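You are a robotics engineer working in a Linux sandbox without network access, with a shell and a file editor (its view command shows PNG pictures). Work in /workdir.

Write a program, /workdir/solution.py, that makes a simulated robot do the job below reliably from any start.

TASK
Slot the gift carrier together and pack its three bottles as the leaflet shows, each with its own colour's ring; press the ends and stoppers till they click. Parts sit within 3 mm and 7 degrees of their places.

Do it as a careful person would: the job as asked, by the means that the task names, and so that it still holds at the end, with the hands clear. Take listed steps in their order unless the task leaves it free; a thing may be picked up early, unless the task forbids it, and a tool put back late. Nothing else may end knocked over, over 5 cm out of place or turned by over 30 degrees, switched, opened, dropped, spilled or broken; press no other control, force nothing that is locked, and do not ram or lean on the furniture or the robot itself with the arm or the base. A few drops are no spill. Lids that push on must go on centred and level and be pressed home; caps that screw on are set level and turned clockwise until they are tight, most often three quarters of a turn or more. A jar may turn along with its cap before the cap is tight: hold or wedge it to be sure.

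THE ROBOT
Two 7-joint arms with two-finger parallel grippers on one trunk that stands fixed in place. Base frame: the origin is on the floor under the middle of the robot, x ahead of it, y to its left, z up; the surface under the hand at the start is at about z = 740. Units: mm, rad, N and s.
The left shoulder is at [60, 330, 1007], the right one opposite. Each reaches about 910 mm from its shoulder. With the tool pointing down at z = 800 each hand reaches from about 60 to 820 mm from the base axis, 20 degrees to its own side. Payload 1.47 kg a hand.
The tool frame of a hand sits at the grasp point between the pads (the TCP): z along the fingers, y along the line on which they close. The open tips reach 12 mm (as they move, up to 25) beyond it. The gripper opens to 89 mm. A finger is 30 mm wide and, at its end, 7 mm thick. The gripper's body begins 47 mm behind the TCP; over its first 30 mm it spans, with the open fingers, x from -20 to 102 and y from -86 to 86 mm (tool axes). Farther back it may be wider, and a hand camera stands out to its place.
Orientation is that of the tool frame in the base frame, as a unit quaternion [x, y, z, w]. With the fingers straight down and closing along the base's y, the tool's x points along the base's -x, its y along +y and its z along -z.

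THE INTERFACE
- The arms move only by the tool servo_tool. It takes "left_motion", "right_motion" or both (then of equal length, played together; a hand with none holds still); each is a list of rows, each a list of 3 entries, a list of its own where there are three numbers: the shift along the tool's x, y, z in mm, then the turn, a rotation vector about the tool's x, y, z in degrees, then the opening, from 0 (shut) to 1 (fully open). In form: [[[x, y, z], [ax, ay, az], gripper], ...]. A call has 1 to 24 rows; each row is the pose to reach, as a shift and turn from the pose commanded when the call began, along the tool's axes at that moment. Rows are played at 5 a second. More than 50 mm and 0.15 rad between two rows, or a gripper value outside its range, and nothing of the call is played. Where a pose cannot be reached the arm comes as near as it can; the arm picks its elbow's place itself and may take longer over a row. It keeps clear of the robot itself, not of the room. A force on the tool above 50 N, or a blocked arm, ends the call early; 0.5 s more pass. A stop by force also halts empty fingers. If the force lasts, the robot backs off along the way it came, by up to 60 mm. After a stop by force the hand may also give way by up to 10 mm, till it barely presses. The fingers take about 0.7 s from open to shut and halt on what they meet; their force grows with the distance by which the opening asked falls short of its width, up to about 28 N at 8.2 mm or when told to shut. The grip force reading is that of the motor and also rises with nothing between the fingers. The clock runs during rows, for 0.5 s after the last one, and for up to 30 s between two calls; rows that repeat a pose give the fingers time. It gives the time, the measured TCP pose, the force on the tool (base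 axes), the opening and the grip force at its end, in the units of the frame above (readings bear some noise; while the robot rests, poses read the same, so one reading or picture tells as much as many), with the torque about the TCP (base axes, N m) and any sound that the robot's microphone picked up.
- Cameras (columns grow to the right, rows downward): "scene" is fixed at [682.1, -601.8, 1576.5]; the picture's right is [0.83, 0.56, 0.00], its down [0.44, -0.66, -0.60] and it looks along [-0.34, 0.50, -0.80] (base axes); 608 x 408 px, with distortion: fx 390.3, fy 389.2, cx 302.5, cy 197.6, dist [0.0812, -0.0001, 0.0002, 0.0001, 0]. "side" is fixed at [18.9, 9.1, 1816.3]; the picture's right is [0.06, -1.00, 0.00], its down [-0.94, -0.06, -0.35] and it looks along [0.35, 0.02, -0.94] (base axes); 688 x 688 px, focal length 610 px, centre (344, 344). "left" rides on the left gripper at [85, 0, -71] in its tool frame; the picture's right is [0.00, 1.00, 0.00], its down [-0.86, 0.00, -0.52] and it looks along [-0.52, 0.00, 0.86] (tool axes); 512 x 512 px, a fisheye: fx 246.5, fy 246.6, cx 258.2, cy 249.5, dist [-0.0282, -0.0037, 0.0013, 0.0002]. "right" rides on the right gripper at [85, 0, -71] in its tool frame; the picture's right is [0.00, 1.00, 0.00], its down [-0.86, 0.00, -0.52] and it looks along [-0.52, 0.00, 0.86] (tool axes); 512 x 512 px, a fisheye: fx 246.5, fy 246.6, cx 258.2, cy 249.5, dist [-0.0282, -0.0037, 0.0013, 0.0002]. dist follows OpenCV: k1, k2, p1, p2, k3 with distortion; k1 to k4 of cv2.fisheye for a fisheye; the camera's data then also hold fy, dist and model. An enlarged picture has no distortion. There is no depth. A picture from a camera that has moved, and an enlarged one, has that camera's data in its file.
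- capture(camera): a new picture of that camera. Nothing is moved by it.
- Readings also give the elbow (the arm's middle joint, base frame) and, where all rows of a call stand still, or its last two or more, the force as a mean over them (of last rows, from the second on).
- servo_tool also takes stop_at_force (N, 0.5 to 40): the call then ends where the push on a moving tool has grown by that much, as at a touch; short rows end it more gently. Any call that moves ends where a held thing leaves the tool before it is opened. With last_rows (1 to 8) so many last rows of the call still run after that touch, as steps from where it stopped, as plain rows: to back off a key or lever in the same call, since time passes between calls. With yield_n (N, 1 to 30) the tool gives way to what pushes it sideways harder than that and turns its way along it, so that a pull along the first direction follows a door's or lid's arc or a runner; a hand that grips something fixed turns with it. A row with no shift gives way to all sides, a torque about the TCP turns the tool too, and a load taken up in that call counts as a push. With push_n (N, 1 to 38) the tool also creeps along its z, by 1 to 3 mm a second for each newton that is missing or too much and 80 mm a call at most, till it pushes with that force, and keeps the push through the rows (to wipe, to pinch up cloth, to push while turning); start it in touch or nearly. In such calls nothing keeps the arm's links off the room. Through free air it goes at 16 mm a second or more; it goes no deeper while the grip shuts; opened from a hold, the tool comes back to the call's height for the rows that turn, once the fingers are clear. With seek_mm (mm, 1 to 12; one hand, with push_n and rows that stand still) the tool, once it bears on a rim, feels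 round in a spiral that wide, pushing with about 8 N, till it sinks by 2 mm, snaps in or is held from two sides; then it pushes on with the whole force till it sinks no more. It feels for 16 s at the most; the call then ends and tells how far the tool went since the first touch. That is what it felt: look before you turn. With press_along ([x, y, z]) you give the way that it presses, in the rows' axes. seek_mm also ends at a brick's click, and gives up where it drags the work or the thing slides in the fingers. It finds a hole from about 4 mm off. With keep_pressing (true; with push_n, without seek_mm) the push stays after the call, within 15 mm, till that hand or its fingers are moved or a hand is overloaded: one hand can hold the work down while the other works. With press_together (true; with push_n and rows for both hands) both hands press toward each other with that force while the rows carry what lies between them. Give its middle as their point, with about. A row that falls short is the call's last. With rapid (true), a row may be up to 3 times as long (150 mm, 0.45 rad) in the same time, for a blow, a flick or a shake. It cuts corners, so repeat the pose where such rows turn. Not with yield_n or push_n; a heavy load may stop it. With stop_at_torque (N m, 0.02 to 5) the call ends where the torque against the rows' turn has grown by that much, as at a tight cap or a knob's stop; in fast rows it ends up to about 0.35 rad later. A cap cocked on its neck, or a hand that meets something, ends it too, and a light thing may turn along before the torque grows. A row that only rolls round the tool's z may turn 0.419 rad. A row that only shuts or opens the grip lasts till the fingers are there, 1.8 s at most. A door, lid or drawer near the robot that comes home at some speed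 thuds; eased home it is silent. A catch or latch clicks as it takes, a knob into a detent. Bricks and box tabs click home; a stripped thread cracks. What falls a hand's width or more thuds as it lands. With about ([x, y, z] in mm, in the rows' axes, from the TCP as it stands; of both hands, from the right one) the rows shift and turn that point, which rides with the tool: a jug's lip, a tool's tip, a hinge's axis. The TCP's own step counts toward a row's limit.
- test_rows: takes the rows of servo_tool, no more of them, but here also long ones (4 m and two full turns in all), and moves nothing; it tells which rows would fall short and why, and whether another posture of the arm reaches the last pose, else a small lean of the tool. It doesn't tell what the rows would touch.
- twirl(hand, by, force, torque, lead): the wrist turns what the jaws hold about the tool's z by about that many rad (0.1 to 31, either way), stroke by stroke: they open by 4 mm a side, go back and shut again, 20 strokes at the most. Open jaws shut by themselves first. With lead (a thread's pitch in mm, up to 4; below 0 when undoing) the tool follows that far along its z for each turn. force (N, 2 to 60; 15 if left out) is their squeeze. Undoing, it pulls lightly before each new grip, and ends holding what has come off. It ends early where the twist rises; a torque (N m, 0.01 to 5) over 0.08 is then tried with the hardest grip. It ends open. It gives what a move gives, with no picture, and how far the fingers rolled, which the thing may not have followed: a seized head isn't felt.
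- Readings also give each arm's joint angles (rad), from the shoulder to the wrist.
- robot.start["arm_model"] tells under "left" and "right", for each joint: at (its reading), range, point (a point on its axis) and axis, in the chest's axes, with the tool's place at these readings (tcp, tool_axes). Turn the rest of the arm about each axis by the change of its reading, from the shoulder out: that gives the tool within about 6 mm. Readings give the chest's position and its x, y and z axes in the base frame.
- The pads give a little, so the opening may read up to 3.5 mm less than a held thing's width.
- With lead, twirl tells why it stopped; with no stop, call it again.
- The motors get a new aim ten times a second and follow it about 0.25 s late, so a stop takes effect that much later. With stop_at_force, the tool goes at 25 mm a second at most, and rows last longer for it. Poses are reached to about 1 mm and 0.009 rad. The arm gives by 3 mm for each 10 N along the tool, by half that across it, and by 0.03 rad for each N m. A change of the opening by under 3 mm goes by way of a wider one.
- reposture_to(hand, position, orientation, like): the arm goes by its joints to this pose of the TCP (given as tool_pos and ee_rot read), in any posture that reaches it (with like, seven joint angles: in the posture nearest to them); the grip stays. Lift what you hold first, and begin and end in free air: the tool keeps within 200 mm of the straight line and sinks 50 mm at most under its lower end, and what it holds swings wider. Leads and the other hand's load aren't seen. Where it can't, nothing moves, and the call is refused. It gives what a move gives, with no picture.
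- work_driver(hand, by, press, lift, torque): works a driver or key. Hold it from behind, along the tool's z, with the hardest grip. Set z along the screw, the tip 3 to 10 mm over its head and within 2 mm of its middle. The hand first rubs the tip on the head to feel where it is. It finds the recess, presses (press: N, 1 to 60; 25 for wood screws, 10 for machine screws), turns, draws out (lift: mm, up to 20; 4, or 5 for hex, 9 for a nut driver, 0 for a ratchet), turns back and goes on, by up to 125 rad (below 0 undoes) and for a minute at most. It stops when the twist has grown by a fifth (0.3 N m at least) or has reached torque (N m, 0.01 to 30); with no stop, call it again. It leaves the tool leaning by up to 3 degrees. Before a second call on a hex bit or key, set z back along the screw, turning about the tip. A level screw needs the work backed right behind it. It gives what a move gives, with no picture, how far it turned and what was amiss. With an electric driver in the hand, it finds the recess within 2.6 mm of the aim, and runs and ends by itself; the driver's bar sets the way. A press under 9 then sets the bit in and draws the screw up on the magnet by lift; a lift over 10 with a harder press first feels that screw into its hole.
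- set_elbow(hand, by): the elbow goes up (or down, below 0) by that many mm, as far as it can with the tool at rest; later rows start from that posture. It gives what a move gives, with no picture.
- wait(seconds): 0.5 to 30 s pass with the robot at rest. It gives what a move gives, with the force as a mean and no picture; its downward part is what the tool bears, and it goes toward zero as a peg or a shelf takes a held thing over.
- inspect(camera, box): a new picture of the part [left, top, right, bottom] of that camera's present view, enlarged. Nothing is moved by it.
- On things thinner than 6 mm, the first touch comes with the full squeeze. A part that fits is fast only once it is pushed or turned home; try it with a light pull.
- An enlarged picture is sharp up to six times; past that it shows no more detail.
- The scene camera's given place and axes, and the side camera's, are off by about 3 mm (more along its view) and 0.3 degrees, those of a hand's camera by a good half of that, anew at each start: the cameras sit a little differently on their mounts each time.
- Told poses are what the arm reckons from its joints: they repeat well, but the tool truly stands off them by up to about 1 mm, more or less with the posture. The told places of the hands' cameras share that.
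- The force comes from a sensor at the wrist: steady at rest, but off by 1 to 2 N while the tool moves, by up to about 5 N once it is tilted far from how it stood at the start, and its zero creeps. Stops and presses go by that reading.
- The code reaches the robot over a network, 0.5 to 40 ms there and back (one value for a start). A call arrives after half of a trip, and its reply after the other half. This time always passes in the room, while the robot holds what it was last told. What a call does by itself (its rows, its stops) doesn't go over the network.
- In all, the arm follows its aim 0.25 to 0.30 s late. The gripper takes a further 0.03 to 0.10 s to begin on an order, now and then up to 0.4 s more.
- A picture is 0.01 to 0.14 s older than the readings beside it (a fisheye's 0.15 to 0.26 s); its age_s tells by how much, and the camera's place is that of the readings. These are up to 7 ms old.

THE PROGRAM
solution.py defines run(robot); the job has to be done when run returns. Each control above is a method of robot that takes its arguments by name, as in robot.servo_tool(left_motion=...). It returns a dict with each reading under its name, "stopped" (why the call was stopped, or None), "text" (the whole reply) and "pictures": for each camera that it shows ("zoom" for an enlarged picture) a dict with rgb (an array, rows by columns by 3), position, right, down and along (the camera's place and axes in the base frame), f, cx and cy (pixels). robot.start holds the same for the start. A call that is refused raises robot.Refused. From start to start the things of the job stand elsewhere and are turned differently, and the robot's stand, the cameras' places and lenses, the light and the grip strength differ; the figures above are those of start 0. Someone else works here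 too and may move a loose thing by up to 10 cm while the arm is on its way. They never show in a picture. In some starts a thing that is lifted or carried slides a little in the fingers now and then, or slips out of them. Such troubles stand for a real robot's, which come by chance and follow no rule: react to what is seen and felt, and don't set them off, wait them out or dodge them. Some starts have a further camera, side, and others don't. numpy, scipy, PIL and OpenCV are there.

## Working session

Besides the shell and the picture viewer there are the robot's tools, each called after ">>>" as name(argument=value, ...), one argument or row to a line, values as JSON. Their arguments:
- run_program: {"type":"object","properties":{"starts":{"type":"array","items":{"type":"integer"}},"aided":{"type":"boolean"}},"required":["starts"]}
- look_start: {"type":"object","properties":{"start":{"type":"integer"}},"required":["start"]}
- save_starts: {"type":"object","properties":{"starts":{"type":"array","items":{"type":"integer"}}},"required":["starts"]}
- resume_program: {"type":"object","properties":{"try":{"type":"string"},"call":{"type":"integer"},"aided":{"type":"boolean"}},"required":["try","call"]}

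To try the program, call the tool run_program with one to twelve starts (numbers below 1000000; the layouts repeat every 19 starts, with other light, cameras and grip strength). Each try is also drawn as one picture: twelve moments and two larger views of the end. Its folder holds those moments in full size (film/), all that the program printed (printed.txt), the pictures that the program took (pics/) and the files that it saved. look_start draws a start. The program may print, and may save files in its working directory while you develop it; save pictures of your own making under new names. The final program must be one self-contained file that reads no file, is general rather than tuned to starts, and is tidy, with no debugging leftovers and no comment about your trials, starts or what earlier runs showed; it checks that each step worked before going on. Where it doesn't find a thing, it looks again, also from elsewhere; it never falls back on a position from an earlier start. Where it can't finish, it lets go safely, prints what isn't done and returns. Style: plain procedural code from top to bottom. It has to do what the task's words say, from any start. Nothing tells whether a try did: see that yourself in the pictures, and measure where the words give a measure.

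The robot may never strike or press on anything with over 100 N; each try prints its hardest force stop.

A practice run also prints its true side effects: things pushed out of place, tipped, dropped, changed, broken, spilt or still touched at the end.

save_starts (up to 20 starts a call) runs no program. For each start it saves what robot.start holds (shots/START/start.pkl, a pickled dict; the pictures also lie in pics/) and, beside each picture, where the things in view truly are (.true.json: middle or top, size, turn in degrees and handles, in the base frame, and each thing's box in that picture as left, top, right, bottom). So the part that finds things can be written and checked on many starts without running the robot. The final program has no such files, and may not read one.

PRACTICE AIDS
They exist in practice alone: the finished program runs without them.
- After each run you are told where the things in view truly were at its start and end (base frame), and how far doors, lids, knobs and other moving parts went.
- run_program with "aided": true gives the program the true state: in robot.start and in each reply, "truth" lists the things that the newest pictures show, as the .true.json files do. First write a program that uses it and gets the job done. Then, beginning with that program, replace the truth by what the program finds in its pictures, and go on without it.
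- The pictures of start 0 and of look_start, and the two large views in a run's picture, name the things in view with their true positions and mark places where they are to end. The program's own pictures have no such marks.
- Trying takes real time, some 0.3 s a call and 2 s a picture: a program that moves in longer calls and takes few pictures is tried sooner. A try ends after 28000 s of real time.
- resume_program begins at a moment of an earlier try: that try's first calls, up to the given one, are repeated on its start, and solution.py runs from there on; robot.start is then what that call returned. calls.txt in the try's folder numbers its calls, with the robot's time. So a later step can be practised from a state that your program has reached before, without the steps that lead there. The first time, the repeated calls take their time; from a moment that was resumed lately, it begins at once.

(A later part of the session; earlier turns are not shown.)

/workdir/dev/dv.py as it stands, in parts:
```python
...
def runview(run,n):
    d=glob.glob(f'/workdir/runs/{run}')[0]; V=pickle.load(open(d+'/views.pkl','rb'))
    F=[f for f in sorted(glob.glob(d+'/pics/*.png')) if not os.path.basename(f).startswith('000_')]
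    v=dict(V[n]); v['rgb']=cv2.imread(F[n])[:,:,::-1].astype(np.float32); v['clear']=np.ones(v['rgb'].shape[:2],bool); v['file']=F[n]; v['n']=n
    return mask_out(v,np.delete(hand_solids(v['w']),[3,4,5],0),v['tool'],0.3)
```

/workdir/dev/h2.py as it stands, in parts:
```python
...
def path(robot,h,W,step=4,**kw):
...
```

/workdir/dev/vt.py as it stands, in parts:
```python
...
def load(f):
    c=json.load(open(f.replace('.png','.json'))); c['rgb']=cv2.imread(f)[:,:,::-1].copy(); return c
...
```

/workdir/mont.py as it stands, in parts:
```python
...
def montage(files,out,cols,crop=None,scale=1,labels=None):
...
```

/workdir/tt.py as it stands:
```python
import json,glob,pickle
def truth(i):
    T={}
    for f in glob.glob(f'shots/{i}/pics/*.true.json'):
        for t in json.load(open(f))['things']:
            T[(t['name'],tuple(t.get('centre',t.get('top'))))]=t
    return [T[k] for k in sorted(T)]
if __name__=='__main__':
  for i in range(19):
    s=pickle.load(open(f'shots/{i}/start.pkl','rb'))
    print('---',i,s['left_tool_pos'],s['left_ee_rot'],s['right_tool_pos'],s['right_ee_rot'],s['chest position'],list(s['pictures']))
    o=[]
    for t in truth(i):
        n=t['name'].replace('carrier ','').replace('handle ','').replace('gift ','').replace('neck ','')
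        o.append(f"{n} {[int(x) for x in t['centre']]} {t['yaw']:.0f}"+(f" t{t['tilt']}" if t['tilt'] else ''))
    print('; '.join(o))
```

```bash
cd /workdir && cat src/g_job.py dev/hooks.py dev/sm.sh lg.sh
```

```text
# ---------------------------------------------------------------- making room

BAR_ROLLED = shift(z=13) @ turn(x=48) @ shift(z=-8)


def put_down(cell, hand, seat):
    """Sets the held thing down at the seat, by touch, and leaves it there."""
    thing = cell["held"][hand]
    goal, tip = seat @ thing["grip"], inverse(thing["grip"])[:3, 3]
    axes = (turn(z=yaw_of(seat))[:3, :3] * [1, 1, -1]).T
    if not (fly(cell, hand, shift(z=35) @ goal) and feel_in(cell, hand, shift(z=11) @ goal, tip, axes, (2.0, 0.6), 4.0)):
        return False
    rolled, height = seat[2, 2] < 0.9, thing["pose"][2, 3] - seat[2, 3]
    move(cell, hand, shift(z=-height - (7 if rolled else 3)) @ cell["aim"][hand], stride=1.0, stop_at_force=2.5)
    if rolled:
        cell["held"][hand], thing["state"] = None, "loose"
        set_fingers(cell, hand, GRIPS[thing["kind"]][0] + 3)
        move(cell, hand, cell["aim"][hand] @ shift(z=-14), shift(z=40) @ cell["aim"][hand] @ shift(z=-30), stride=4.0)
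    else:
        let_go(cell, hand, "loose")
        thing["pose"] = standing(*thing["pose"][:2, 3], seat[2, 3], yaw_of(thing["pose"]))
    return True


def free_hand(cell, hand):
    """Sets what the hand holds down where it stood, or on a free spot; looks for it if it has slipped out."""
    thing = cell["held"][hand]
    seats = [thing["rested"]] + free_spots(cell, thing, thing["kind"], of_kind(cell["things"], "floor"))
    maps, fingers = room_maps(cell), hand_points(GRIPS[thing["kind"]][0] + 7)
    seats[1:] = [seat for seat in seats[1:] if station_cost(maps, hand, seat @ thing["grip"], fingers) < np.inf]
    for seat in seats[:3]:
        if still_held(cell, hand) and put_down(cell, hand, seat):
            return
    if not still_held(cell, hand):
        cell["held"][hand] = None
        move(cell, hand, shift(z=40) @ cell["aim"][hand], stride=8.0, stop_at_force=10)
        find_again(cell, thing)


def set_aside(cell, thing, later=None, floors=()):
    """Moves a thing to a free spot, from which it can go to its place in the later world if one is given."""
    on_edge = thing["kind"] == "bar" and thing["pose"][2, 2] < 0.5
    taken, floors = thing, list(floors) + of_kind(cell["things"], "floor")
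    if on_edge:
        taken = new_thing("bar on edge", "dark", standing(*middle_of(thing)[0] - 8 * UP, yaw_of(thing["pose"])))
    world = dict(cell, things=[taken if other is thing else other for other in cell["things"]])
    for spot in free_spots(cell, thing, thing["kind"], floors):
        lies = [turn(z=angle) @ BAR_ROLLED for angle in (0, 180)] if on_edge else [np.eye(4)]
        plans = [plan_move(world, taken, {"pose": spot @ lie, "gate": 35 * lie[2, :3], "drops": [0.0]}) for lie in lies]
        plan = min(filter(None, plans), key=lambda plan: plan["cost"], default=None)
        if plan and later:
            moved = dict(thing, pose=spot)
            others = [other for other in later[0]["things"] if other.get("real", other) is not thing]
            plan = plan_move(dict(later[0], things=others + [moved]), moved, later[1]) and plan
        if plan:
            log('ASIDE', thing["kind"], at(thing), spot[:3, 3], {k: plan[k] for k in ('hand', 'tilt', 'along', 'turn', 'opening')})  #dev
            cell["things"] = world["things"]
            done = pick(cell, taken, plan) and put_down(cell, plan["hand"], plan["seat"])
            if cell["held"][plan["hand"]]:
                free_hand(cell, plan["hand"])
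            if on_edge and any(other is taken for other in cell["things"]):
                find_again(cell, taken)
            return done
    return False


def free_ways(cell, thing, things, lengths):
    """Ways along the thing's axes on which it could slide among the things."""
    maps = room_maps(dict(cell, things=things), [thing])
    for length, angle in product(lengths, range(0, 360, 90)):
        way = turn(z=yaw_of(thing["pose"]) + angle)[:3, 0] * length
        if all(room_on_ground(cell, maps, thing["kind"], shift(*way * part) @ thing["pose"]) >= 0
               for part in spaced(0.15, 1, 6 / length)):
            yield way


def plan_push(cell, thing, way):
    """The hand that best pushes a flat thing along the way, its opening, and its pose behind the thing; or None."""
    maps, forward = room_maps(cell, [thing]), thing["pose"][:3, :3].T @ unit(way) * [1, 1, 0]
    behind = -forward * (np.abs(forward) @ SHAPES[thing["kind"]]["solids"][0, 3:6] + 23)
    opening, options = 50.0 * (thing["kind"] == "floor"), []
    for hand, heading, tilt in product(HANDS, (0, 180), (0, 14)):
        tool = tool_over(behind + (4 + tilt / 4) * UP, np.degrees(np.arctan2(forward[1], forward[0])) + heading, tilt)
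        tool = tool @ shift(z=-finger_reach(opening))
        costs = [station_cost(maps, hand, shift(*way * part) @ thing["pose"] @ tool, hand_points(opening))
                 for part in (0, 0.3, 0.7, 1.1)]
        options.append((max(costs) + TILTS[tilt], (hand, opening, tool)))
    cost, plan = min(options, key=lambda option: option[0])
    return plan if cost < np.inf else None


def push(cell, thing, way):
    """Pushes a flat thing along the table with the edges of the fingers; True if it is found after that."""
    hand, cell["opening"][hand], tool = plan_push(cell, thing, way)
    log('PUSH', thing["kind"], at(thing), way, hand)  #dev
    if not travel(cell, hand, shift(z=90) @ thing["pose"] @ tool):
        return False
    if sighted(cell, [thing], [look(cell, hand, outline_of(thing))], (2.5, 2.5, 1, 0.1, 0.1, 1.5)):
        start, high = thing["pose"] @ tool, shift(z=90)
        if move(cell, hand, shift(z=25) @ start, start, stride=8.0, stop_at_force=5):
            move(cell, hand, shift(*way + 7 * unit(way)) @ start, stride=4.0, stop_at_force=8)
            thing["pose"] = shift(*(cell["aim"][hand] - start)[:3, 3] * [1, 1, 0] - 7 * unit(way)) @ thing["pose"]
        back = shift(*-5 * unit(way)) @ cell["aim"][hand]
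        move(cell, hand, back, back, high @ back, stride=8.0, rest=2)
        if sighted(cell, [thing], [look(cell, hand, outline_of(thing))], (5, 5, 0.5, 0.1, 0.1, 4)):
            return True
    return find_carrier(cell) if thing["kind"] == "floor" else find_again(cell, thing)


def move_floor(cell):
    """Pushes the floor to where every part can be fitted, after clearing the way."""
    floor = of_kind(cell["things"], "floor")[0]
    fixed = [thing for thing in cell["things"] if thing["kind"] not in GRIPS]
    loose = [thing for thing in cell["things"] if thing["kind"] in GRIPS]
    options = []
    for way in free_ways(cell, floor, fixed, (30, 55, 90)):
        sweep = [dict(floor, pose=shift(*way * part) @ floor["pose"]) for part in (0.3, 0.65, 1)]
        blockers = [thing for thing in loose if min(distance_to_carrier(at_, outline_of(thing)) for at_ in sweep) < 12]
        options.append((np.linalg.norm(sweep[-1]["pose"][:2, 3] - [470, 20]) + 40 * len(blockers), way, sweep, blockers))
    for _, way, sweep, blockers in sorted(options, key=lambda option: option[0])[:6]:
        rest = [thing for thing in cell["things"] if not any(thing is other for other in blockers + [floor])]
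        snags = rehearse(dict(cell, things=rest + sweep[-1:]))
        if (plan_push(dict(cell, things=rest), floor, way)
                and all(can_place(world, thing["kind"], place) for world, thing, place in snags)):
            return set_aside(cell, blockers[0], floors=sweep) if blockers else push(cell, floor, way)
    return False


def make_room(cell):
    """Moves one thing that would be in the way later on, or out of reach by then; False if there is none."""
    floor = of_kind(cell["things"], "floor")[0]
    loose = sorted((thing for thing in cell["things"] if thing["kind"] in GRIPS and thing["state"] == "loose"),
                   key=lambda thing: distance_to_carrier(floor, outline_of(thing)))
    if loose and distance_to_carrier(floor, outline_of(loose[0])) < 1.5:
        set_aside(cell, loose[0])
        return True
    for world, thing, place in rehearse(cell):
        log('SNAG', thing["kind"], at(thing))  #dev
        if not can_place(world, thing["kind"], place):
            for blocker in loose[:4]:
                rest = [other for other in world["things"] if other["real"] is not blocker or other["state"] == "set"]
                if can_place(dict(world, things=rest), thing["kind"], place):
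                    set_aside(cell, blocker)
                    return True
            return len(built_parts(cell)) == 1 and move_floor(cell)
        if thing["pose"][2, 2] > 0.9 and not can_take(world, thing) and can_take(cell, thing["real"]):
            set_aside(cell, thing["real"], (world, place))
            return True
    return False


def make_handy(cell, thing, place):
    """Brings a thing that cannot go to its place in one grip to where it can."""
    if thing["kind"] == "bar" and thing["pose"][2, 2] > 0.9 and not can_take(cell, thing):
        rest = [other for other in cell["things"] if other is not thing]
        for way in free_ways(cell, thing, rest, (40, 60, 85, 115)):
            short = dict(thing, pose=shift(*way - 8 * unit(way)) @ thing["pose"])
            if plan_push(cell, thing, way) and can_take(dict(cell, things=rest), short):
                return push(cell, thing, way)
        return False
    return set_aside(cell, thing, (cell, place))


# ---------------------------------------------------------------- the job

def bring_and_fit(cell, hand, plan, seat, gate):
    """Takes the held part to the carrier and fits it; seat and gate are poses on the floor."""
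    thing, floor = cell["held"][hand], of_kind(cell["things"], "floor")[0]
    anchor = anchor_for(cell, thing["kind"], seat)
    if thing["kind"] == "bar":
        done = fit_bar(cell, hand, seat)
    else:
        done = (fly(cell, hand, floor["pose"] @ gate @ thing["grip"], descend=False)
                and sight_carrier(cell, look(cell, hand, outline_of(floor)), 2.5)
                and move(cell, hand, floor["pose"] @ gate @ thing["grip"])
                and fit_part(cell, hand, anchor, inverse(anchor["seat"]) @ seat, plan["drop"]))
    if done:
        let_go(cell, hand, "set", floor["pose"][:3, :3] @ (gate - seat)[:3, 3] * [1, 1, 0] * (thing["kind"] != "bar"))
        thing.update(seat=seat, pose=anchor["pose"] @ inverse(anchor["seat"]) @ seat)
    return done


def try_step(cell, kind, colour, seat):
    """Fetches a part of that kind and colour and fits it at its seat on the floor; True once it is there."""
    plan, thing = plan_step(cell, kind, colour, seat)
    floor = of_kind(cell["things"], "floor")[0]
    if not plan:
        make_handy(cell, thing, place_on_carrier(cell["things"], kind, seat))
        return False
    log('STEP', colour, kind, seat[:2, 3], plan["hand"], 'tilt', plan["tilt"], plan["along"], plan["opening"], plan["drop"], round(plan["cost"], 1), round(time.time() - T0))  #dev
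    turned, gate = (inverse(floor["pose"]) @ plan[name] for name in ("seat", "gate"))
    if not pick(cell, thing, plan):
        return False
    if bring_and_fit(cell, plan["hand"], plan, turned, gate):
        return True
    free_hand(cell, plan["hand"])
    if not any(cell["held"].values()):
        find_carrier(cell)
    return False


def build(cell):
    """Works through the steps; gives up on one that fails again and again, or whose part is nowhere."""
    failures = 0
    while cell["steps"] and failures < 7 and not any(cell["held"].values()):
        kind, colour, seat = cell["steps"][0]
        if not any(thing["state"] == "loose" for thing in of_kind(cell["things"], kind, colour)):
            failures += 3
            search_table(cell, [], kind)
        elif cell["rearranged"]:
            cell["rearranged"] = cell["clearings"] < 12 and make_room(cell)
            cell["clearings"] += cell["rearranged"]
        elif try_step(cell, kind, colour, seat):
            failures, cell["steps"] = 0, cell["steps"][1:]
        else:
            failures += 1


def faults_of_carrier(cell):
    """Looks the carrier over from two sides; gives the parts that are in sight but not in their places."""
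    views = find_carrier(cell)
    in_sight = [part for part in built_parts(cell)
                if not views or sum(len(edge_samples(part, view, cell["things"])) for view in views) > 40]
    return [part for part in in_sight if not views or not sighted(cell, [part], views, (0.6, 0.6, 0.6, 0.2, 0.2, 0.2), 0.3)]


def run(robot):
    cell = new_cell(robot)
    survey(cell)
    for floor in of_kind(cell["things"], "floor"):
        floor["pose"] = floor["pose"] @ turn(z=180 * (floor["pose"][1, 0] < 0))
        build(cell)
    if cell["steps"]:
        print("Not done:", ", ".join(name_of({"kind": kind, "colour": colour}) for kind, colour, _ in cell["steps"]))
    else:
        for part in faults_of_carrier(cell):
            print("Not seen in its place:", name_of(part))
    for hand in HANDS:
        park(cell, hand)
    log('END', time.time() - T0)  #dev
import time, pickle
np.set_printoptions(suppress=True, precision=2, linewidth=250)
LOG = open('log.txt', 'w'); VIEWS = []; T0 = time.time(); NCALL = [0]
def log(*a): print(*a, file=LOG, flush=True)
def at(t):
    p = t['pose']; lean = np.degrees(np.arccos(min(1, p[2, 2])))
    return f"({p[0,3]:.1f},{p[1,3]:.1f},{p[2,3]:.1f}" + ('' if t['kind'] in ROUND else f",{yaw_of(p):.1f}") + (f",L{lean:.1f})" if lean > .3 else ')')
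def logcall(cell, h, rows, limits, lag):
    r = cell['reply']; x = [l[:110] for l in r['text'].split('\n') if l and not l.startswith(('left_', 'right_', 'chest', 'clock', 'left joints', 'right joints'))]
    log(f"    . {r['clock']:.0f} {h[0]} n{len(rows)}", *[f'{k[-5:]}={v}' for k, v in limits.items()], np.array(r[h + '_tool_pos']), 'lag', lag.round(1), 'F', np.array(r[h + '_force']), 'w', r[h + '_grip_width'], 'g', r[h + '_grip_force'], *(['!'] + x if x else []))
def keepview(v, w):
    VIEWS.append(dict({k: v[k] for k in ('hand', 'tool', 'pose', 'focal', 'centre', 'dist', 'model', 'table')}, w=w)); v['n'] = len(VIEWS) - 1
    pickle.dump(VIEWS, open('views.pkl', 'wb'))
def shot(cell, v, tag=''):
    VIEWS[v['n']]['things'] = [dict(t) for t in cell['things']]; VIEWS[v['n']]['tag'] = tag; VIEWS[v['n']]['table'] = v['table']
    pickle.dump(VIEWS, open('views.pkl', 'wb'))
def told(cell, t):
    L = [u for u in cell['reply'].get('truth', []) if u['name'].endswith(t['kind'])]
    if not L: return ''
    m = middle_of(t)[0]; u = min(L, key=lambda u: np.linalg.norm(m - u['centre']))
    return 'err ' + str((m - u['centre']).round(1)) + (f" tilt {u['tilt']}" if u['tilt'] else '')
def devheld(cell, hand):
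    t = cell['held'][hand]; look(cell, hand, outline_of(t)); e = told(cell, t)
    if e and abs(float(e.split('[')[1].split(']')[0].split()[2])) > 2.5: log('LIFTED', t['kind'], e, cell['reply'][hand + '_grip_force'])
#!/bin/bash
# sm.sh START... : only the unusual lines of the newest log
for s in "$@"; do echo "== $s"; /workdir/lg.sh $s | python3 -c "
import sys,re
step=''
for l in sys.stdin:
    l=l.rstrip(); p=False
    if l.startswith('STEP'):
        key=l.split(']')[0]; p=key==step.split(']')[0]; step=l; shown=False
        if p: print('AGAIN',l); shown=True
        continue
    m=re.search(r'met ([\d.]+) share ([\d.]+)',l)
    if l.startswith(' see'):
        if 'floor 19' in l or 'floor 1 ' in l and 'peg' in step: break
        p=(0<float(m[1])<.7) or (float(m[1])==0 and 'bottle 1' not in l) or 0<float(m[2])<.4
    elif l.startswith(' held'):
        a=[[float(x) for x in g.split()] for g in re.findall(r'\[([^\]]*)\]',l)]; p=max(a[0])<.7 or max(map(abs,a[1]))>1.6
    elif l.startswith(' feel'): p=not l.startswith(' feel [0. 0.]')
    elif l.startswith(' home?'): p=float(l.split()[1])>(12.7 if 'peg' in step else 21 if 'ring' in step else 1.5) or ('False' in l and ('end' in step or 'stopper' in step))
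    elif l.startswith(' . '): p='heard: snap' not in l and not ('STOP' in l and ('force=1' in l or 'force=3.0' in l))
    elif l.startswith((' bar to',' elbow','table',' mount')): p=False
    else: p=True
    if p:
        if step and not shown: print(step); shown=True
        print(l)
"; done
#!/bin/bash
# lg.sh START [all]  : newest log of that start
d=$(ls -d /workdir/runs/*_start$1 | tail -1)
if [ -z "$2" ]; then grep -v '^    \. [^!]*$' $d/log.txt | grep -v '^  find\|^world' | sed 's/ lag \[[^]]*\]//; s/stopped in row.*/STOP/; s/  */ /g' | tr -d "'" | cut -c1-200; else sed 's/stopped in row.*/STOP/; s/  */ /g' $d/log.txt | tr -d "'"| cut -c1-220; fi
```

```bash
cd /workdir && dev/sm.sh 2 46 51 55 38 41 54 56 42 44 2>&1 | cut -c1-190
```

```text
== 2
STEP light end [-94.5 0. ] left tilt 0 0 25.0 0.0 4.9 539
 home? 5.7 True
STEP light side [ 0. 31.] left tilt 0 -23 22.0 0.0 5.8 578
 held v36 side [0.98 1.01 0.91 0.98] [-0.4 -0. 5.5 -0. -1.8 -0. ] err [-0.5 0. -2.5] tilt 4
STEP green peg [-106.6 0. ] left tilt 0 0 29.0 11.5 6.9 1170
 CARRIER [0.65 0.65 0.38 0.37 0.27 0.24 0.2 ] (528.8,30.8,740.0,91.6)
== 46
SNAG bar (327.3,371.1,748.7,87.4,L92.2)
STEP dark stopper [0. 0.] left tilt 0 0 43.5 0.0 5.6 987
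 see v91 floor 14 met 0.68 share 1.00 (536.1,32.4,739.8,6.7) [-1. -0.3 -0. 0. -0. -0.3] err [-0.9 -0.6 -0.2]
STEP dark stopper [-62.4 0. ] right tilt 0 0 43.5 0.0 5.8 1015
ASIDE bar (327.3,371.1,748.7,87.4,L92.2) [ 527.1 -231.95 746. ] {hand: left, tilt: 0, along: 100, turn: 0, opening: 28.0}
 . 643 l n14 force=2.5 [ 450.2 -297.8 772.7] F [ 0. -0.4 0.2] w 11.9 g 27.9 ! STOP
STEP green peg [-106.6 0. ] left tilt -14 0 29.0 11.5 8.2 1178
 CARRIER [0.61 0.31 0.61 0.29 0.33 0.39 0.13] (536.6,33.0,739.8,7.1)
== 51
SNAG bar (446.6,439.7,740.6,0.6,L1.6)
STEP red bottle [62.4 0. ] left tilt 14 0 42.0 0.0 7.1 757
 . 362 l n19 force=8.0 [431.4 83.7 909.5] F [-0.2 0.7 0.8] w 25.6 g 28.4 ! STOP
STEP blue bottle [-62.4 0. ] right tilt -14 0 42.0 0.0 8.0 795
 . 395 r n19 force=8.0 [336.6 23.3 910.5] F [-0.2 -0.1 -0.1] w 25.2 g 28.0 ! STOP
STEP yellow bottle [0. 0.] right tilt 0 0 42.0 0.0 4.3 834
 . 426 r n19 force=8.0 [385.6 55.1 912.4] F [ 0.4 0.1 -0.3] w 26.0 g 27.6 ! STOP
STEP dark stopper [-62.4 0. ] right tilt 0 0 43.5 0.0 6.1 1032
PUSH bar (446.6,439.7,740.6,0.6,L1.6) [114.99 1.23 0. ] left
STEP green peg [106.6 0. ] left tilt 0 0 29.0 11.5 5.9 1137
 feel [ 0. -0.5] [ 0.33 -0.79 -0.6 ]
 feel [-1. 0.] [-0.7 -0.05 5.2 ]
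STEP green peg [-106.6 0. ] left tilt 0 0 29.0 11.5 6.4 1170
 feel [0.25 0. ] [-0.16 -0.18 5.21]
 CARRIER [0.56 0.56 0.35 0.17 0.18 0.17 0.33] (384.4,54.0,740.9,32.5)
== 55
SNAG bar (527.2,488.7,740.4,0.5,L1.1)
STEP red bottle [62.4 0. ] right tilt 14 0 42.0 0.0 6.8 717
 held v56 bottle [0.91 0.82 0.7 0.92] [-1.5 0. -0. 0.1 1.8 0. ] err [ 1.6 0.1 -0.7]
STEP blue bottle [-62.4 0. ] left tilt 14 0 42.0 0.0 8.0 766
 see v57 bottle 1 met 0.68 share 0.91 (573.8,138.7,738.9) [-1.2 -0.5 -2.3 0. 0.1 -0. ] err [-1.1 -0.4 -1.1]
STEP yellow bottle [0. 0.] right tilt 0 0 42.0 0.0 4.7 813
 . 442 r n19 force=8.0 [566.7 8.2 911.8] F [-0.4 0.7 -0.1] w 26.1 g 19.8 ! STOP
STEP dark stopper [-62.4 0. ] right tilt 0 0 43.5 0.0 6.6 1023
PUSH bar (527.2,488.7,740.4,0.5,L1.1) [115. 1.05 0. ] left
 . 632 l n24 force=8 [393.8 485.8 768. ] F [-0.2 0.3 0.3] w 0.0 g 15.7 ! STOP
PUSH bar (528.4,487.6,740.5,0.5,L1.1) [115. 0.99 0. ] left
STEP dark bar [0. 0.] left tilt 14 117 32.0 0 8.7 1093
 see v104 floor 16 met 0.61 share 1.00 (565.2,7.8,739.8,5.0) [-0.6 -0.1 -0.2 0. -0. -0.1] err [-0.8 -0.2 -0.2]
 feel [0. 0.25] [-0.39 -0.21 5.83]
 feel [-0.25 0.5 ] [ 0.01 -0.59 -0.58]
 feel [0. 0.75] [-0.49 0.32 4.55]
STEP green peg [106.6 0. ] left tilt 14 0 29.0 11.5 8.7 1172
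 feel [0.25 0. ] [ 0.33 -0.04 4.64]
STEP green peg [-106.6 0. ] left tilt 0 0 29.0 11.5 7.1 1204
 feel [ 0. -0.5] [0.18 0.2 4.09]
 CARRIER [0.51 0.34 0.31 0.24 0.25 0.26 0.12] (566.2,7.9,740.4,5.3)
== 38
ASIDE bar (365.2,63.9,756.2,55.5) [573.38 71.89 740. ] {hand: left, tilt: 0, along: 45, turn: 180, opening: 32.0}
 . 166 l n10 force=2.5 [577.3 26.1 767.3] F [-0.5 0.3 1.9] w 16.0 g 25.0 ! STOP
STEP blue bottle [-62.4 0. ] left tilt 14 0 42.0 0.0 7.5 766
 . 428 l n19 force=8.0 [348.6 26.5 909.7] F [-0.4 0.6 1.2] w 25.3 g 25.2 ! STOP
STEP green peg [-106.6 0. ] left tilt 0 0 29.0 11.5 6.6 1124
 CARRIER [0.56 0.57 0.16 0.12 0.13 0.38 0.13] (338.6,82.7,740.3,99.1)
== 41
ASIDE bar (575.5,164.2,756.3,80.3) [425.91 92.35 740. ] {hand: left, tilt: 0, along: 90, turn: 0, opening: 32.0}
 . 182 l n10 force=2.5 [418.3 2.9 767.9] F [ 0.3 -0.1 0.2] w 16.0 g 28.5 ! STOP
SNAG side (479.1,372.0,745.9,88.8)
ASIDE bottle (696.2,82.1,740.9) [ 674.5 -194.14 746. ] {hand: right, tilt: 27, along: 0, turn: 15, opening: 42.0}
 . 220 r n10 force=2.5 [ 664.3 -198.7 898.9] F [0.3 0.2 0.3] w 25.2 g 28.1 ! STOP
STEP light end [-94.5 0. ] left tilt 0 0 25.0 0.0 5.4 624
 home? 4.2 True
STEP light side [ 0. -31.] left tilt 0 -23 22.0 0.0 5.9 702
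 held v47 side [0.97 0.96 0.9 1.02] [ 0.5 0. 2.4 -0. -4.6 0. ] err [-0.8 0.3 -0.5] tilt 4
STEP dark divider [31.25 0. ] left tilt 0 0 22.0 0.0 5.1 747
LIFTED divider err [ 0.2 0.1 13.6] tilt 2 27.1
 held v52 divider [0.93 1.03 0.99 0.93] [-0.1 0.1 13.2 -0. -2.1 0.1] err [-0.3 -0.4 0.2] tilt 2
STEP red bottle [62.4 0. ] right tilt 27 0 42.0 0.0 9.8 810
 see v58 bottle 1 met 0.80 share 0.37 (808.7,-212.5,740.9) [ 0.2 -0.1 -1.3 -0. 0. -0. ] err [ 0.7 -0.4 0.9]
 . 437 r n7 force=20 [ 796.8 -213.2 921. ] F [0.5 0. 0.3] w 0.0 g 21.0 ! STOP
LIFTED bottle err [ 1. 0.7 26.8] 21.0
AGAIN STEP red bottle [62.4 0. ] right tilt 27 0 42.0 0.0 9.8 828
 held v65 bottle [0.97 0.94 0.91 0.98] [ 0.4 -0. 3.8 0. -7.3 0. ] err [-0.7 -6.5 -5. ]
STEP yellow bottle [0. 0.] left tilt 14 0 42.0 0.0 6.9 911
 . 532 l n19 force=8.0 [589. 82.5 912. ] F [-0.2 0.7 -0.9] w 25.2 g 28.2 ! STOP
STEP green peg [106.6 0. ] left tilt 0 0 29.0 11.5 5.8 1203
 feel [0.25 0.5 ] [0.3 0.56 4.67]
STEP green peg [-106.6 0. ] left tilt 27 0 29.0 11.5 16.1 1230
 CARRIER [0.51 0.5 0.34 0.28 0.22 0.2 0.2 ] (589.2,76.8,739.9,87.7)
== 54
STEP light end [-94.5 0. ] left tilt 0 0 25.0 0.0 4.2 563
 home? 3.8 True
STEP red bottle [62.4 0. ] right tilt 14 0 42.0 0.0 6.9 747
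 . 366 r n19 force=8.0 [417.1 108.5 913.3] F [0.1 0.2 0.4] w 24.8 g 27.2 ! STOP
STEP blue bottle [-62.4 0. ] right tilt 14 0 42.0 0.0 7.4 789
 held v61 bottle [0.89 0.93 0.79 0.92] [-1.7 0.1 4.7 -0.1 1.2 -0. ] err [-0.5 -0.3 -1.4]
STEP green peg [-106.6 0. ] left tilt 0 0 29.0 11.5 6.0 1146
 CARRIER [0.63 0.63 0.41 0.39 0.29 0.29 0.25] (420.0,51.8,740.3,92.4)
== 56
ASIDE bar (561.0,104.8,755.4,90.0) [ 532.61 -457.37 740. ] {hand: right, tilt: 0, along: -45, turn: 0, opening: 32.0}
 feel [0. 0.5] [0.2 0.43 3.9 ]
 . 187 r n12 force=2.5 [ 487.5 -451.7 767.9] F [-0.6 0.1 1.6] w 16.0 g 27.6 ! STOP
STEP red bottle [62.4 0. ] right tilt 14 0 42.0 0.0 7.7 798
 held v59 bottle [0.92 0.93 0.74 0.91] [-1.6 -0.1 3.9 0. 1.4 0. ] err [-0.3 1. -2.3]
STEP green peg [106.6 0. ] left tilt 0 0 29.0 11.5 5.8 1229
 feel [0.5 0.25] [-0.41 -0.11 0.72]
 feel [0.75 0.25] [ 0.67 -0.23 0.23]
 feel [0. 1.25] [0.14 1.32 5.32]
STEP green peg [-106.6 0. ] left tilt 0 0 29.0 11.5 6.5 1276
 feel [-0.5 -0.25] [-0.3 -0.62 4.53]
 CARRIER [0.52 0.52 0.3 0.34 0.23 0.23 0.22] (537.6,81.9,740.1,96.8)
== 42
STEP light end [94.5 0. ] left tilt 0 0 17.0 0.0 7.4 493
 held v26 end [0.98 0.99 0.94 0.96] [-0.2 0.2 5.9 0. -0.1 0. ] err [ 0.3 -0.9 -0.2]
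STEP light side [ 0. 31.] left tilt 0 -23 22.0 0.0 6.0 585
 held v36 side [0.96 1.01 0.98 0.99] [-0.3 0.1 6.4 -0. -2.4 -0. ] err [-0. -0. -4.] tilt 4
STEP red bottle [62.4 0. ] left tilt 14 0 42.0 0.0 7.1 739
 . 366 l n19 force=8.0 [439.5 122.5 909.7] F [-0.1 1.4 -0.2] w 25.3 g 28.0 ! STOP
STEP yellow bottle [0. 0.] right tilt 0 0 42.0 0.0 4.3 815
 . 431 r n19 force=8.0 [438.1 66.1 913.9] F [-0.6 0.7 -1.7] w 24.8 g 28.0 ! STOP
 home? 1.6 False
STEP yellow ring [0. 0.] right tilt 0 0 62.0 5.0 5.8 890
 held v76 ring [0.59 0.59 0.5 0.72] [-2.4 0.1 -3.2 -0. -4.2 -0. ] err [-0.7 -1.5 -2.3]
STEP green peg [106.6 0. ] left tilt 0 0 29.0 11.5 6.2 1110
 feel [0. 0.5] [-0.29 0.45 5.03]
STEP green peg [-106.6 0. ] left tilt 0 0 29.0 11.5 6.3 1139
 CARRIER [0.67 0.66 0.39 0.38 0.27 0.27 0.2 ] (437.4,66.9,740.0,89.0)
== 44
STEP red ring [62.4 0. ] right tilt 0 0 62.0 5.0 6.4 907
 held v71 ring [ 0.92 1.04 -0.02 0.85] [-0. -0. 5.7 0. -0.4 0. ] err [ 0.4 -0.8 -5.6]
STEP dark stopper [-62.4 0. ] right tilt 38 0 43.5 0.0 15.8 1077
 home? 1.8 True
STEP green peg [-106.6 0. ] right tilt 0 0 29.0 11.5 6.8 1188
 feel [ 0. -0.25] [-0.27 -0.07 5.31]
 CARRIER [0.66 0.66 0.39 0.39 0.29 0.28 0.2 ] (594.5,-97.2,740.0,90.3)
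```

```bash
cd /workdir && dev/sm.sh 39 45 2>&1 | cut -c1-190; ls runs/026_start39 runs/026_start39/film; cat dev/dv.py | head -60; cat mont.py
```

```text
== 39
ASIDE bar (503.4,174.9,755.5,162.1) [ 510.03 -414. 740. ] {hand: right, tilt: 0, along: -90, turn: 180, opening: 32.0}
 . 184 r n12 force=2.5 [ 426.8 -379.6 766.9] F [0.3 0.1 0.5] w 16.0 g 28.2 ! STOP
STEP dark divider [31.25 0. ] left tilt 0 0 22.0 0.0 4.8 708
LIFTED divider err [-0.2 0.1 8.2] tilt 1 26.6
 held v49 divider [0.96 1.05 1.01 1.02] [-0. 0.1 8. -0. -1.5 0.1] err [-1. 0.5 0. ] tilt 1
STEP dark divider [-31.25 0. ] left tilt 0 0 22.0 0.0 4.6 743
 . 374 l n18 [623.8 400.9 963. ] F [0.9 0.5 0.1] w 0.0 g 22.6 ! STOP
 CARRIER [0.85 0.86 0.56 0.48 0.33 0.15 0.25] (547.3,108.5,740.0,93.6)
END 988.6207883358002
== 45
ASIDE bar (608.6,77.3,756.2,177.0,L0.3) [425.91 48.44 740. ] {hand: left, tilt: 0, along: 0, turn: 180, opening: 32.0}
 . 173 l n11 force=2.5 [426.3 48.1 766.7] F [-0.3 0. 0.4] w 16.0 g 24.0 ! STOP
SNAG side (472.1,316.0,746.4,82.9)
ASIDE bottle (517.4,-14.6,740.4) [ 568.43 -258.24 746. ] {hand: right, tilt: 0, along: 0, turn: 30, opening: 42.0}
 . 225 r n10 force=2.5 [ 569.3 -258.3 901.2] F [ 0.1 -0.3 -2.1] w 26.1 g 24.0 ! STOP
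SNAG side (472.1,316.0,746.4,82.9)
PUSH floor (627.5,15.3,740.0,90.0) [-55. 0. 0.] left
 . 264 l n17 force=8 [677.7 15.9 769.4] F [-0.3 0.4 -0.1] w 49.9 g 0.1 ! STOP
SNAG side (472.1,316.0,746.4,82.9)
PUSH floor (616.8,15.2,739.8,90.2) [-55. -0.18 0. ] left
 . 293 l n17 force=8 [672.7 15.8 767.4] F [ 0. 0.4 -0.2] w 49.9 g 0.1 ! STOP
SNAG side (472.1,316.0,746.4,82.9)
PUSH floor (609.2,16.0,740.0,89.8) [-55. 0.19 0. ] left
 . 320 l n17 force=8 [637.6 14.7 766.5] F [ 0.2 0.2 -0.2] w 49.9 g 0.0 ! STOP
STEP light end [94.5 0. ] left tilt 0 0 17.0 0.0 8.1 712
 . 363 l n6 force=4.0 [573.3 112.2 959.4] F [0.6 0. 0.5] w 9.0 g 23.7 ! STOP
 . 368 l n5 force=4.0 [571.4 109.8 959.5] F [0.7 0. 0.6] w 9.0 g 23.9 ! STOP
 feel [ 0. -0.25] [-0.5 -0.89 -4.02]
 . 374 l n6 force=4.0 [574.1 110.8 958.7] F [0.8 0. 0.8] w 9.0 g 24.1 ! STOP
 feel [-0.25 0. ] [ 2.6 -0.29 -3.22]
 . 379 l n5 force=4.0 [573.1 110.1 958.6] F [ 0.5 0.1 -0.6] w 9.0 g 23.9 ! STOP
 feel [-0.25 0. ] [ 0.4 -0.59 -3.12]
 . 382 l n6 force=4.0 [572.2 111.2 958.7] F [ 0. -0.1 0.4] w 9.0 g 24.0 ! STOP
 feel [-0.5 0.25] [-0.89 0.11 -3.22]
 held v39 end [0.94 0.97 0.89 0.95] [-0.3 0.1 4.8 0. -2.2 0. ] err [ 0. 0.1 -0.8] tilt 3
STEP light side [ 0. 31.] left tilt 0 -23 22.0 0.0 5.9 831
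 held v49 side [0.95 0.99 0.96 0.98] [-0.1 -0. 5.4 -0. -1.5 0.1] err [ 0.2 0. -3.4] tilt 3
STEP red bottle [62.4 0. ] right tilt 14 0 42.0 0.0 7.1 986
 . 571 r n23 [ 562.7 -257. 1070.2] F [ 0.2 -0.1 -0.3] w 0.0 g 18.2 ! STOP
 CARRIER [0.64 0.63 0.37 0.37 0.23 0.23 0.23] (572.3,13.9,740.2,90.6)
SNAG peg (601.2,-127.0,740.8)
ASIDE peg (601.2,-127.0,740.8) [ 414.77 -111.78 740. ] {hand: right, tilt: 14, along: 0, turn: 60, opening: 21.0}
 . 631 r n11 force=2.5 [ 415.4 -111.1 793.1] F [0.6 0. 0.1] w 12.9 g 24.3 ! STOP
AGAIN STEP red bottle [62.4 0. ] right tilt 14 0 42.0 0.0 7.1 1090
STEP blue bottle [-62.4 0. ] right tilt 14 0 42.0 0.0 8.0 1132
 NO ROUTE right [ 571.26 -12.78 1006.63]
 . 702 r n10 force=2.5 [ 657.5 -244.6 899.6] F [-0.1 0.1 -1.5] w 25.7 g 23.8 ! STOP
 CARRIER [0.73 0.73 0.43 0.26 0.16 0.25 0.11] (572.1,13.8,740.1,90.3)
AGAIN STEP blue bottle [-62.4 0. ] right tilt 27 0 42.0 0.0 10.5 1173
STEP red ring [62.4 0. ] right tilt 0 0 62.0 5.0 7.4 1241
 held v99 ring [ 0.91 0.99 -0.02 0.85] [-0.1 -0. 5.8 0. -0.8 0. ] err [-0.5 0.5 -5. ]
STEP blue ring [-62.4 0. ] left tilt 14 0 62.0 5.0 10.5 1308
 see v105 ring 1 met 0.11 share 0.03 (471.9,-105.1,740.6) [ 3.5 2.9 -0.1 0. 0. -0. ] err [-17.1 -36.1 0.6]
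AGAIN STEP blue ring [-62.4 0. ] right tilt -14 0 62.0 5.0 10.5 1335
STEP dark stopper [-62.4 0. ] right tilt 14 0 43.5 0.0 10.5 1433
 home? 1.9 True
STEP dark bar [0. 0.] right tilt 0 -117 32.0 0 5.3 1467
 . 1028 r n5 force=7 [418.6 -64.8 775.6] F [-0.1 0. -0.4] w 31.6 g 0.1 ! STOP
AGAIN STEP dark bar [0. 0.] right tilt 0 -117 32.0 0 5.3 1477
 . 1038 r n4 [416.7 -68.1 767.6] F [-0.2 0.2 -0.3] w 16.0 g 23.9 ! heard: thud
STEP green peg [106.6 0. ] left tilt 0 0 29.0 11.5 6.2 1534
 see v134 peg 1 met 0.08 share 0.00 (409.7,-112.5,740.2) [-1.8 5.3 0.2 -0. -0. 0. ] err [-308.3 -117.5 -0.3]
AGAIN STEP green peg [106.6 0. ] left tilt 14 0 29.0 11.5 8.6 1616
 feel [0. 0.5] [-0.19 -0.02 4.63]
END 1831.7616002559662
runs/026_start39:
calls.txt
film
film.png
log.txt
pics
printed.txt
solution.py
views.pkl

runs/026_start39/film:
00_0s.png
01_26s.png
02_43s.png
03_96s.png
04_116s.png
05_184s.png
06_229s.png
07_285s.png
08_337s.png
09_418s.png
10_494s.png
11_585s.png
"""offline helpers"""
import sys,json,glob,re,ast,pickle,time,copy,os
os.environ['OPENBLAS_NUM_THREADS']='1'
sys.path.insert(0,'/workdir'); sys.path.insert(0,'/workdir/dev')
def log(*a): pass
def shot(*a): pass
for f in sorted(glob.glob('/workdir/src/*.py')): exec(compile(open(f).read(),f,'exec'))
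np.set_printoptions(suppress=True,precision=2,linewidth=200); cv2.setNumThreads(1)
from mont import montage
from tt import truth
MOUNT0=np.eye(4); MOUNT0[:3,:3]=Rotation.from_matrix(np.array([[0,1,0],[-.8556,0,-.5176],[-.5176,0,.8556]]).T).as_matrix(); MOUNT0[:3,3]=85,0,-71.2
def loadv(f,hand=None,w=89):
    c=json.load(open(f.replace('.png','.json'))); rgb=cv2.imread(f)[:,:,::-1].astype(np.float32)
    P=np.eye(4); P[:3,:3]=Rotation.from_matrix(np.array([c['right'],c['down'],c['along']]).T).as_matrix(); P[:3,3]=c['position']
    v=dict(rgb=rgb,pose=P,focal=np.array([c['f'],c.get('fy',c['f'])]),centre=np.array([c['cx'],c['cy']]),dist=c.get('dist',[0]*4),model=c.get('model','pinhole'),covers=[],hand=hand,file=f,clear=np.ones(rgb.shape[:2],bool))
    if hand: v['tool']=P@inverse(MOUNT0); v=mask_out(v,np.delete(hand_solids(w),[4,5],0),v['tool'],2)
    return v
HT={'floor':16,'end':214,'side':50,'divider':52,'bar':12,'bottle':150,'ring':12,'stopper':26,'peg':34}
def tthings(L):
    out=[]
    for t in L:
        n=t['name'].split(); k=n[-1]
        if k not in HT: continue
        col=n[0] if k in('bottle','ring') else {'end':'light','side':'light','peg':'green'}.get(k,'dark')
        T=standing(*t['centre'],t['yaw']+(90 if k in('end','divider') else 0))@turn(x=90 if t['tilt']==90 else 0)@shift(z=-HT[k]/2)
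        out.append(new_thing(k,col,T))
    return out
def rdir(st): return glob.glob(f'/workdir/runs/00[78]_start{st}')[0]
def survey(st,zoom=True):
    d=rdir(st)+'/pics/'
    if zoom: F=sorted(glob.glob(d+'*zoom.png'))[:8]
    else: F=[f for f in sorted(glob.glob(d+'*left.png')+glob.glob(d+'*right.png')) if '000_' not in f][:8]
    V=[loadv(f,'left' if i<4 else 'right') for i,f in enumerate(F)]
    for h in (V[:4],V[4:]):
        r=table_colour(h)
        for v in h: v['table']=r
    return V
def overlay(v,things,others=None,s=2):
    im=cv2.resize((v['rgb']*np.where(v['clear'],1,.6)[...,None]).astype(np.uint8),None,fx=s,fy=s,interpolation=cv2.INTER_CUBIC)
    for t in things:
        r=edge_samples(t,v,others if others is not None else things)
        for u,k in zip(project(v,r[:,:3]),r[:,6:9].any(1)):
            cv2.circle(im,tuple(np.round(((u+.5)*s-.5)*8).astype(int).tolist()),5,(255,0,255) if k else (0,255,255),-1,cv2.LINE_AA,3)
    return im
def calviews(st,hand):
    L=[l for l in open(rdir(st)+'/log.txt') if l.startswith(hand+' pos')][:4]
    F=sorted(glob.glob(rdir(st)+'/pics/*zoom.png'))[8:]; F=F[:4] if hand=='left' else F[6:10]
    V=[]
    for l,f in zip(L,F):
        p,q=[ast.literal_eval(x) for x in re.findall(r'\[[^\]]*\]',l)[:2]]
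        v=loadv(f,hand); T=shift(*p); T[:3,:3]=Rotation.from_quat(q).as_matrix(); v['told']=v['pose']; v['tool']=T; v['pose']=T@MOUNT0; V.append(v)
    return V
def runview(run,n):
    d=glob.glob(f'/workdir/runs/{run}')[0]; V=pickle.load(open(d+'/views.pkl','rb'))
    F=[f for f in sorted(glob.glob(d+'/pics/*.png')) if not os.path.basename(f).startswith('000_')]
    v=dict(V[n]); v['rgb']=cv2.imread(F[n])[:,:,::-1].astype(np.float32); v['clear']=np.ones(v['rgb'].shape[:2],bool); v['file']=F[n]; v['n']=n
    return mask_out(v,np.delete(hand_solids(v['w']),[3,4,5],0),v['tool'],0.3)
import sys,numpy as np
from PIL import Image, ImageDraw
def montage(files,out,cols,crop=None,scale=1,labels=None):
    ims=[]
    for i,f in enumerate(files):
        im=Image.open(f).convert('RGB') if isinstance(f,str) else Image.fromarray(f)
        if crop: im=im.crop(crop)
        if scale!=1: im=im.resize((int(im.width*scale),int(im.height*scale)),Image.LANCZOS)
        ImageDraw.Draw(im).text((3,3),str(labels[i]) if labels else (f[-30:] if isinstance(f,str) else str(i)),fill=(255,255,0))
        ims.append(im)
    w=max(i.width for i in ims);h=max(i.height for i in ims)
    rows=(len(ims)+cols-1)//cols
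    M=Image.new('RGB',(w*cols,h*rows))
    for i,im in enumerate(ims): M.paste(im,((i%cols)*w,(i//cols)*h))
    M.save(out)
```

```bash
cd /workdir && grep -n "find divider\|  find" runs/026_start39/log.txt | tail -14 | cut -c1-160; ls runs/026_start39/pics | tail -60 | tr '\n' ' '; python3 - <<'E'
import sys; sys.path.insert(0,'dev')
from dv import *
V=pickle.load(open('runs/026_start39/views.pkl','rb'))
print(len(V))
ims=[runview('026_start39',n)['rgb'].astype(np.uint8) for n in range(53,59)]
montage(ims,'v/a.png',3,labels=list(range(53,59)))
E
```

```text
53:  find blue ring [3.24 0.55 0.54] ['(596.8,-385.8,740.4)']
54:  find dark stopper [3.78 3.68 3.17 1.57 1.53] ['(412.0,66.6,739.6)', '(459.8,10.2,739.5)', '(423.2,-43.0,739.2)']
55:  find green peg [3.61 3.04 0.99 0.94] ['(380.6,391.6,739.9)', '(748.0,342.7,740.1)']
56:  find dark bar [3.74 2.76 1.95 1.79] ['(503.4,174.9,755.5,162.1)']
201:  find dark divider [2.47 2.4  2.26 2.08] []
207:  find dark divider [3.58 1.57 1.36 1.25] []
216:  find dark divider [2.44 1.78 1.71 1.62] []
224:  find dark divider [1.35 1.21 1.18 1.16] []
234:  find dark divider [2.37 2.25 2.15 1.9 ] []
242:  find dark divider [2.35 2.16 1.7  1.62] []
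251:  find dark divider [2.16 1.56 1.53 1.34] []
258:  find dark divider [2.28 2.23 2.22 2.07] []
266:  find dark divider [2.14 1.96 1.72 1.68] []
274:  find dark divider [1.59 1.36 1.33 1.28] []
253_zoom.json 253_zoom.png 255_zoom.json 255_zoom.png 257_zoom.json 257_zoom.png 259_zoom.json 259_zoom.png 263_zoom.json 263_zoom.png 265_zoom.json 265_zoom.png 268_zoom.json 268_zoom.png 270_zoom.json 270_zoom.png 272_zoom.json 272_zoom.png 275_zoom.json 275_zoom.png 277_zoom.json 277_zoom.png 281_zoom.json 281_zoom.png 283_zoom.json 283_zoom.png 285_zoom.json 285_zoom.png 289_zoom.json 289_zoom.png 291_zoom.json 291_zoom.png 295_zoom.json 295_zoom.png 297_zoom.json 297_zoom.png 300_zoom.json 300_zoom.png 302_zoom.json 302_zoom.png 305_zoom.json 305_zoom.png 307_zoom.json 307_zoom.png 309_zoom.json 309_zoom.png 313_zoom.json 313_zoom.png 315_zoom.json 315_zoom.png 318_zoom.json 318_zoom.png 320_zoom.json 320_zoom.png 322_zoom.json 322_zoom.png 325_zoom.json 325_zoom.png 328_zoom.json 328_zoom.png 99
```

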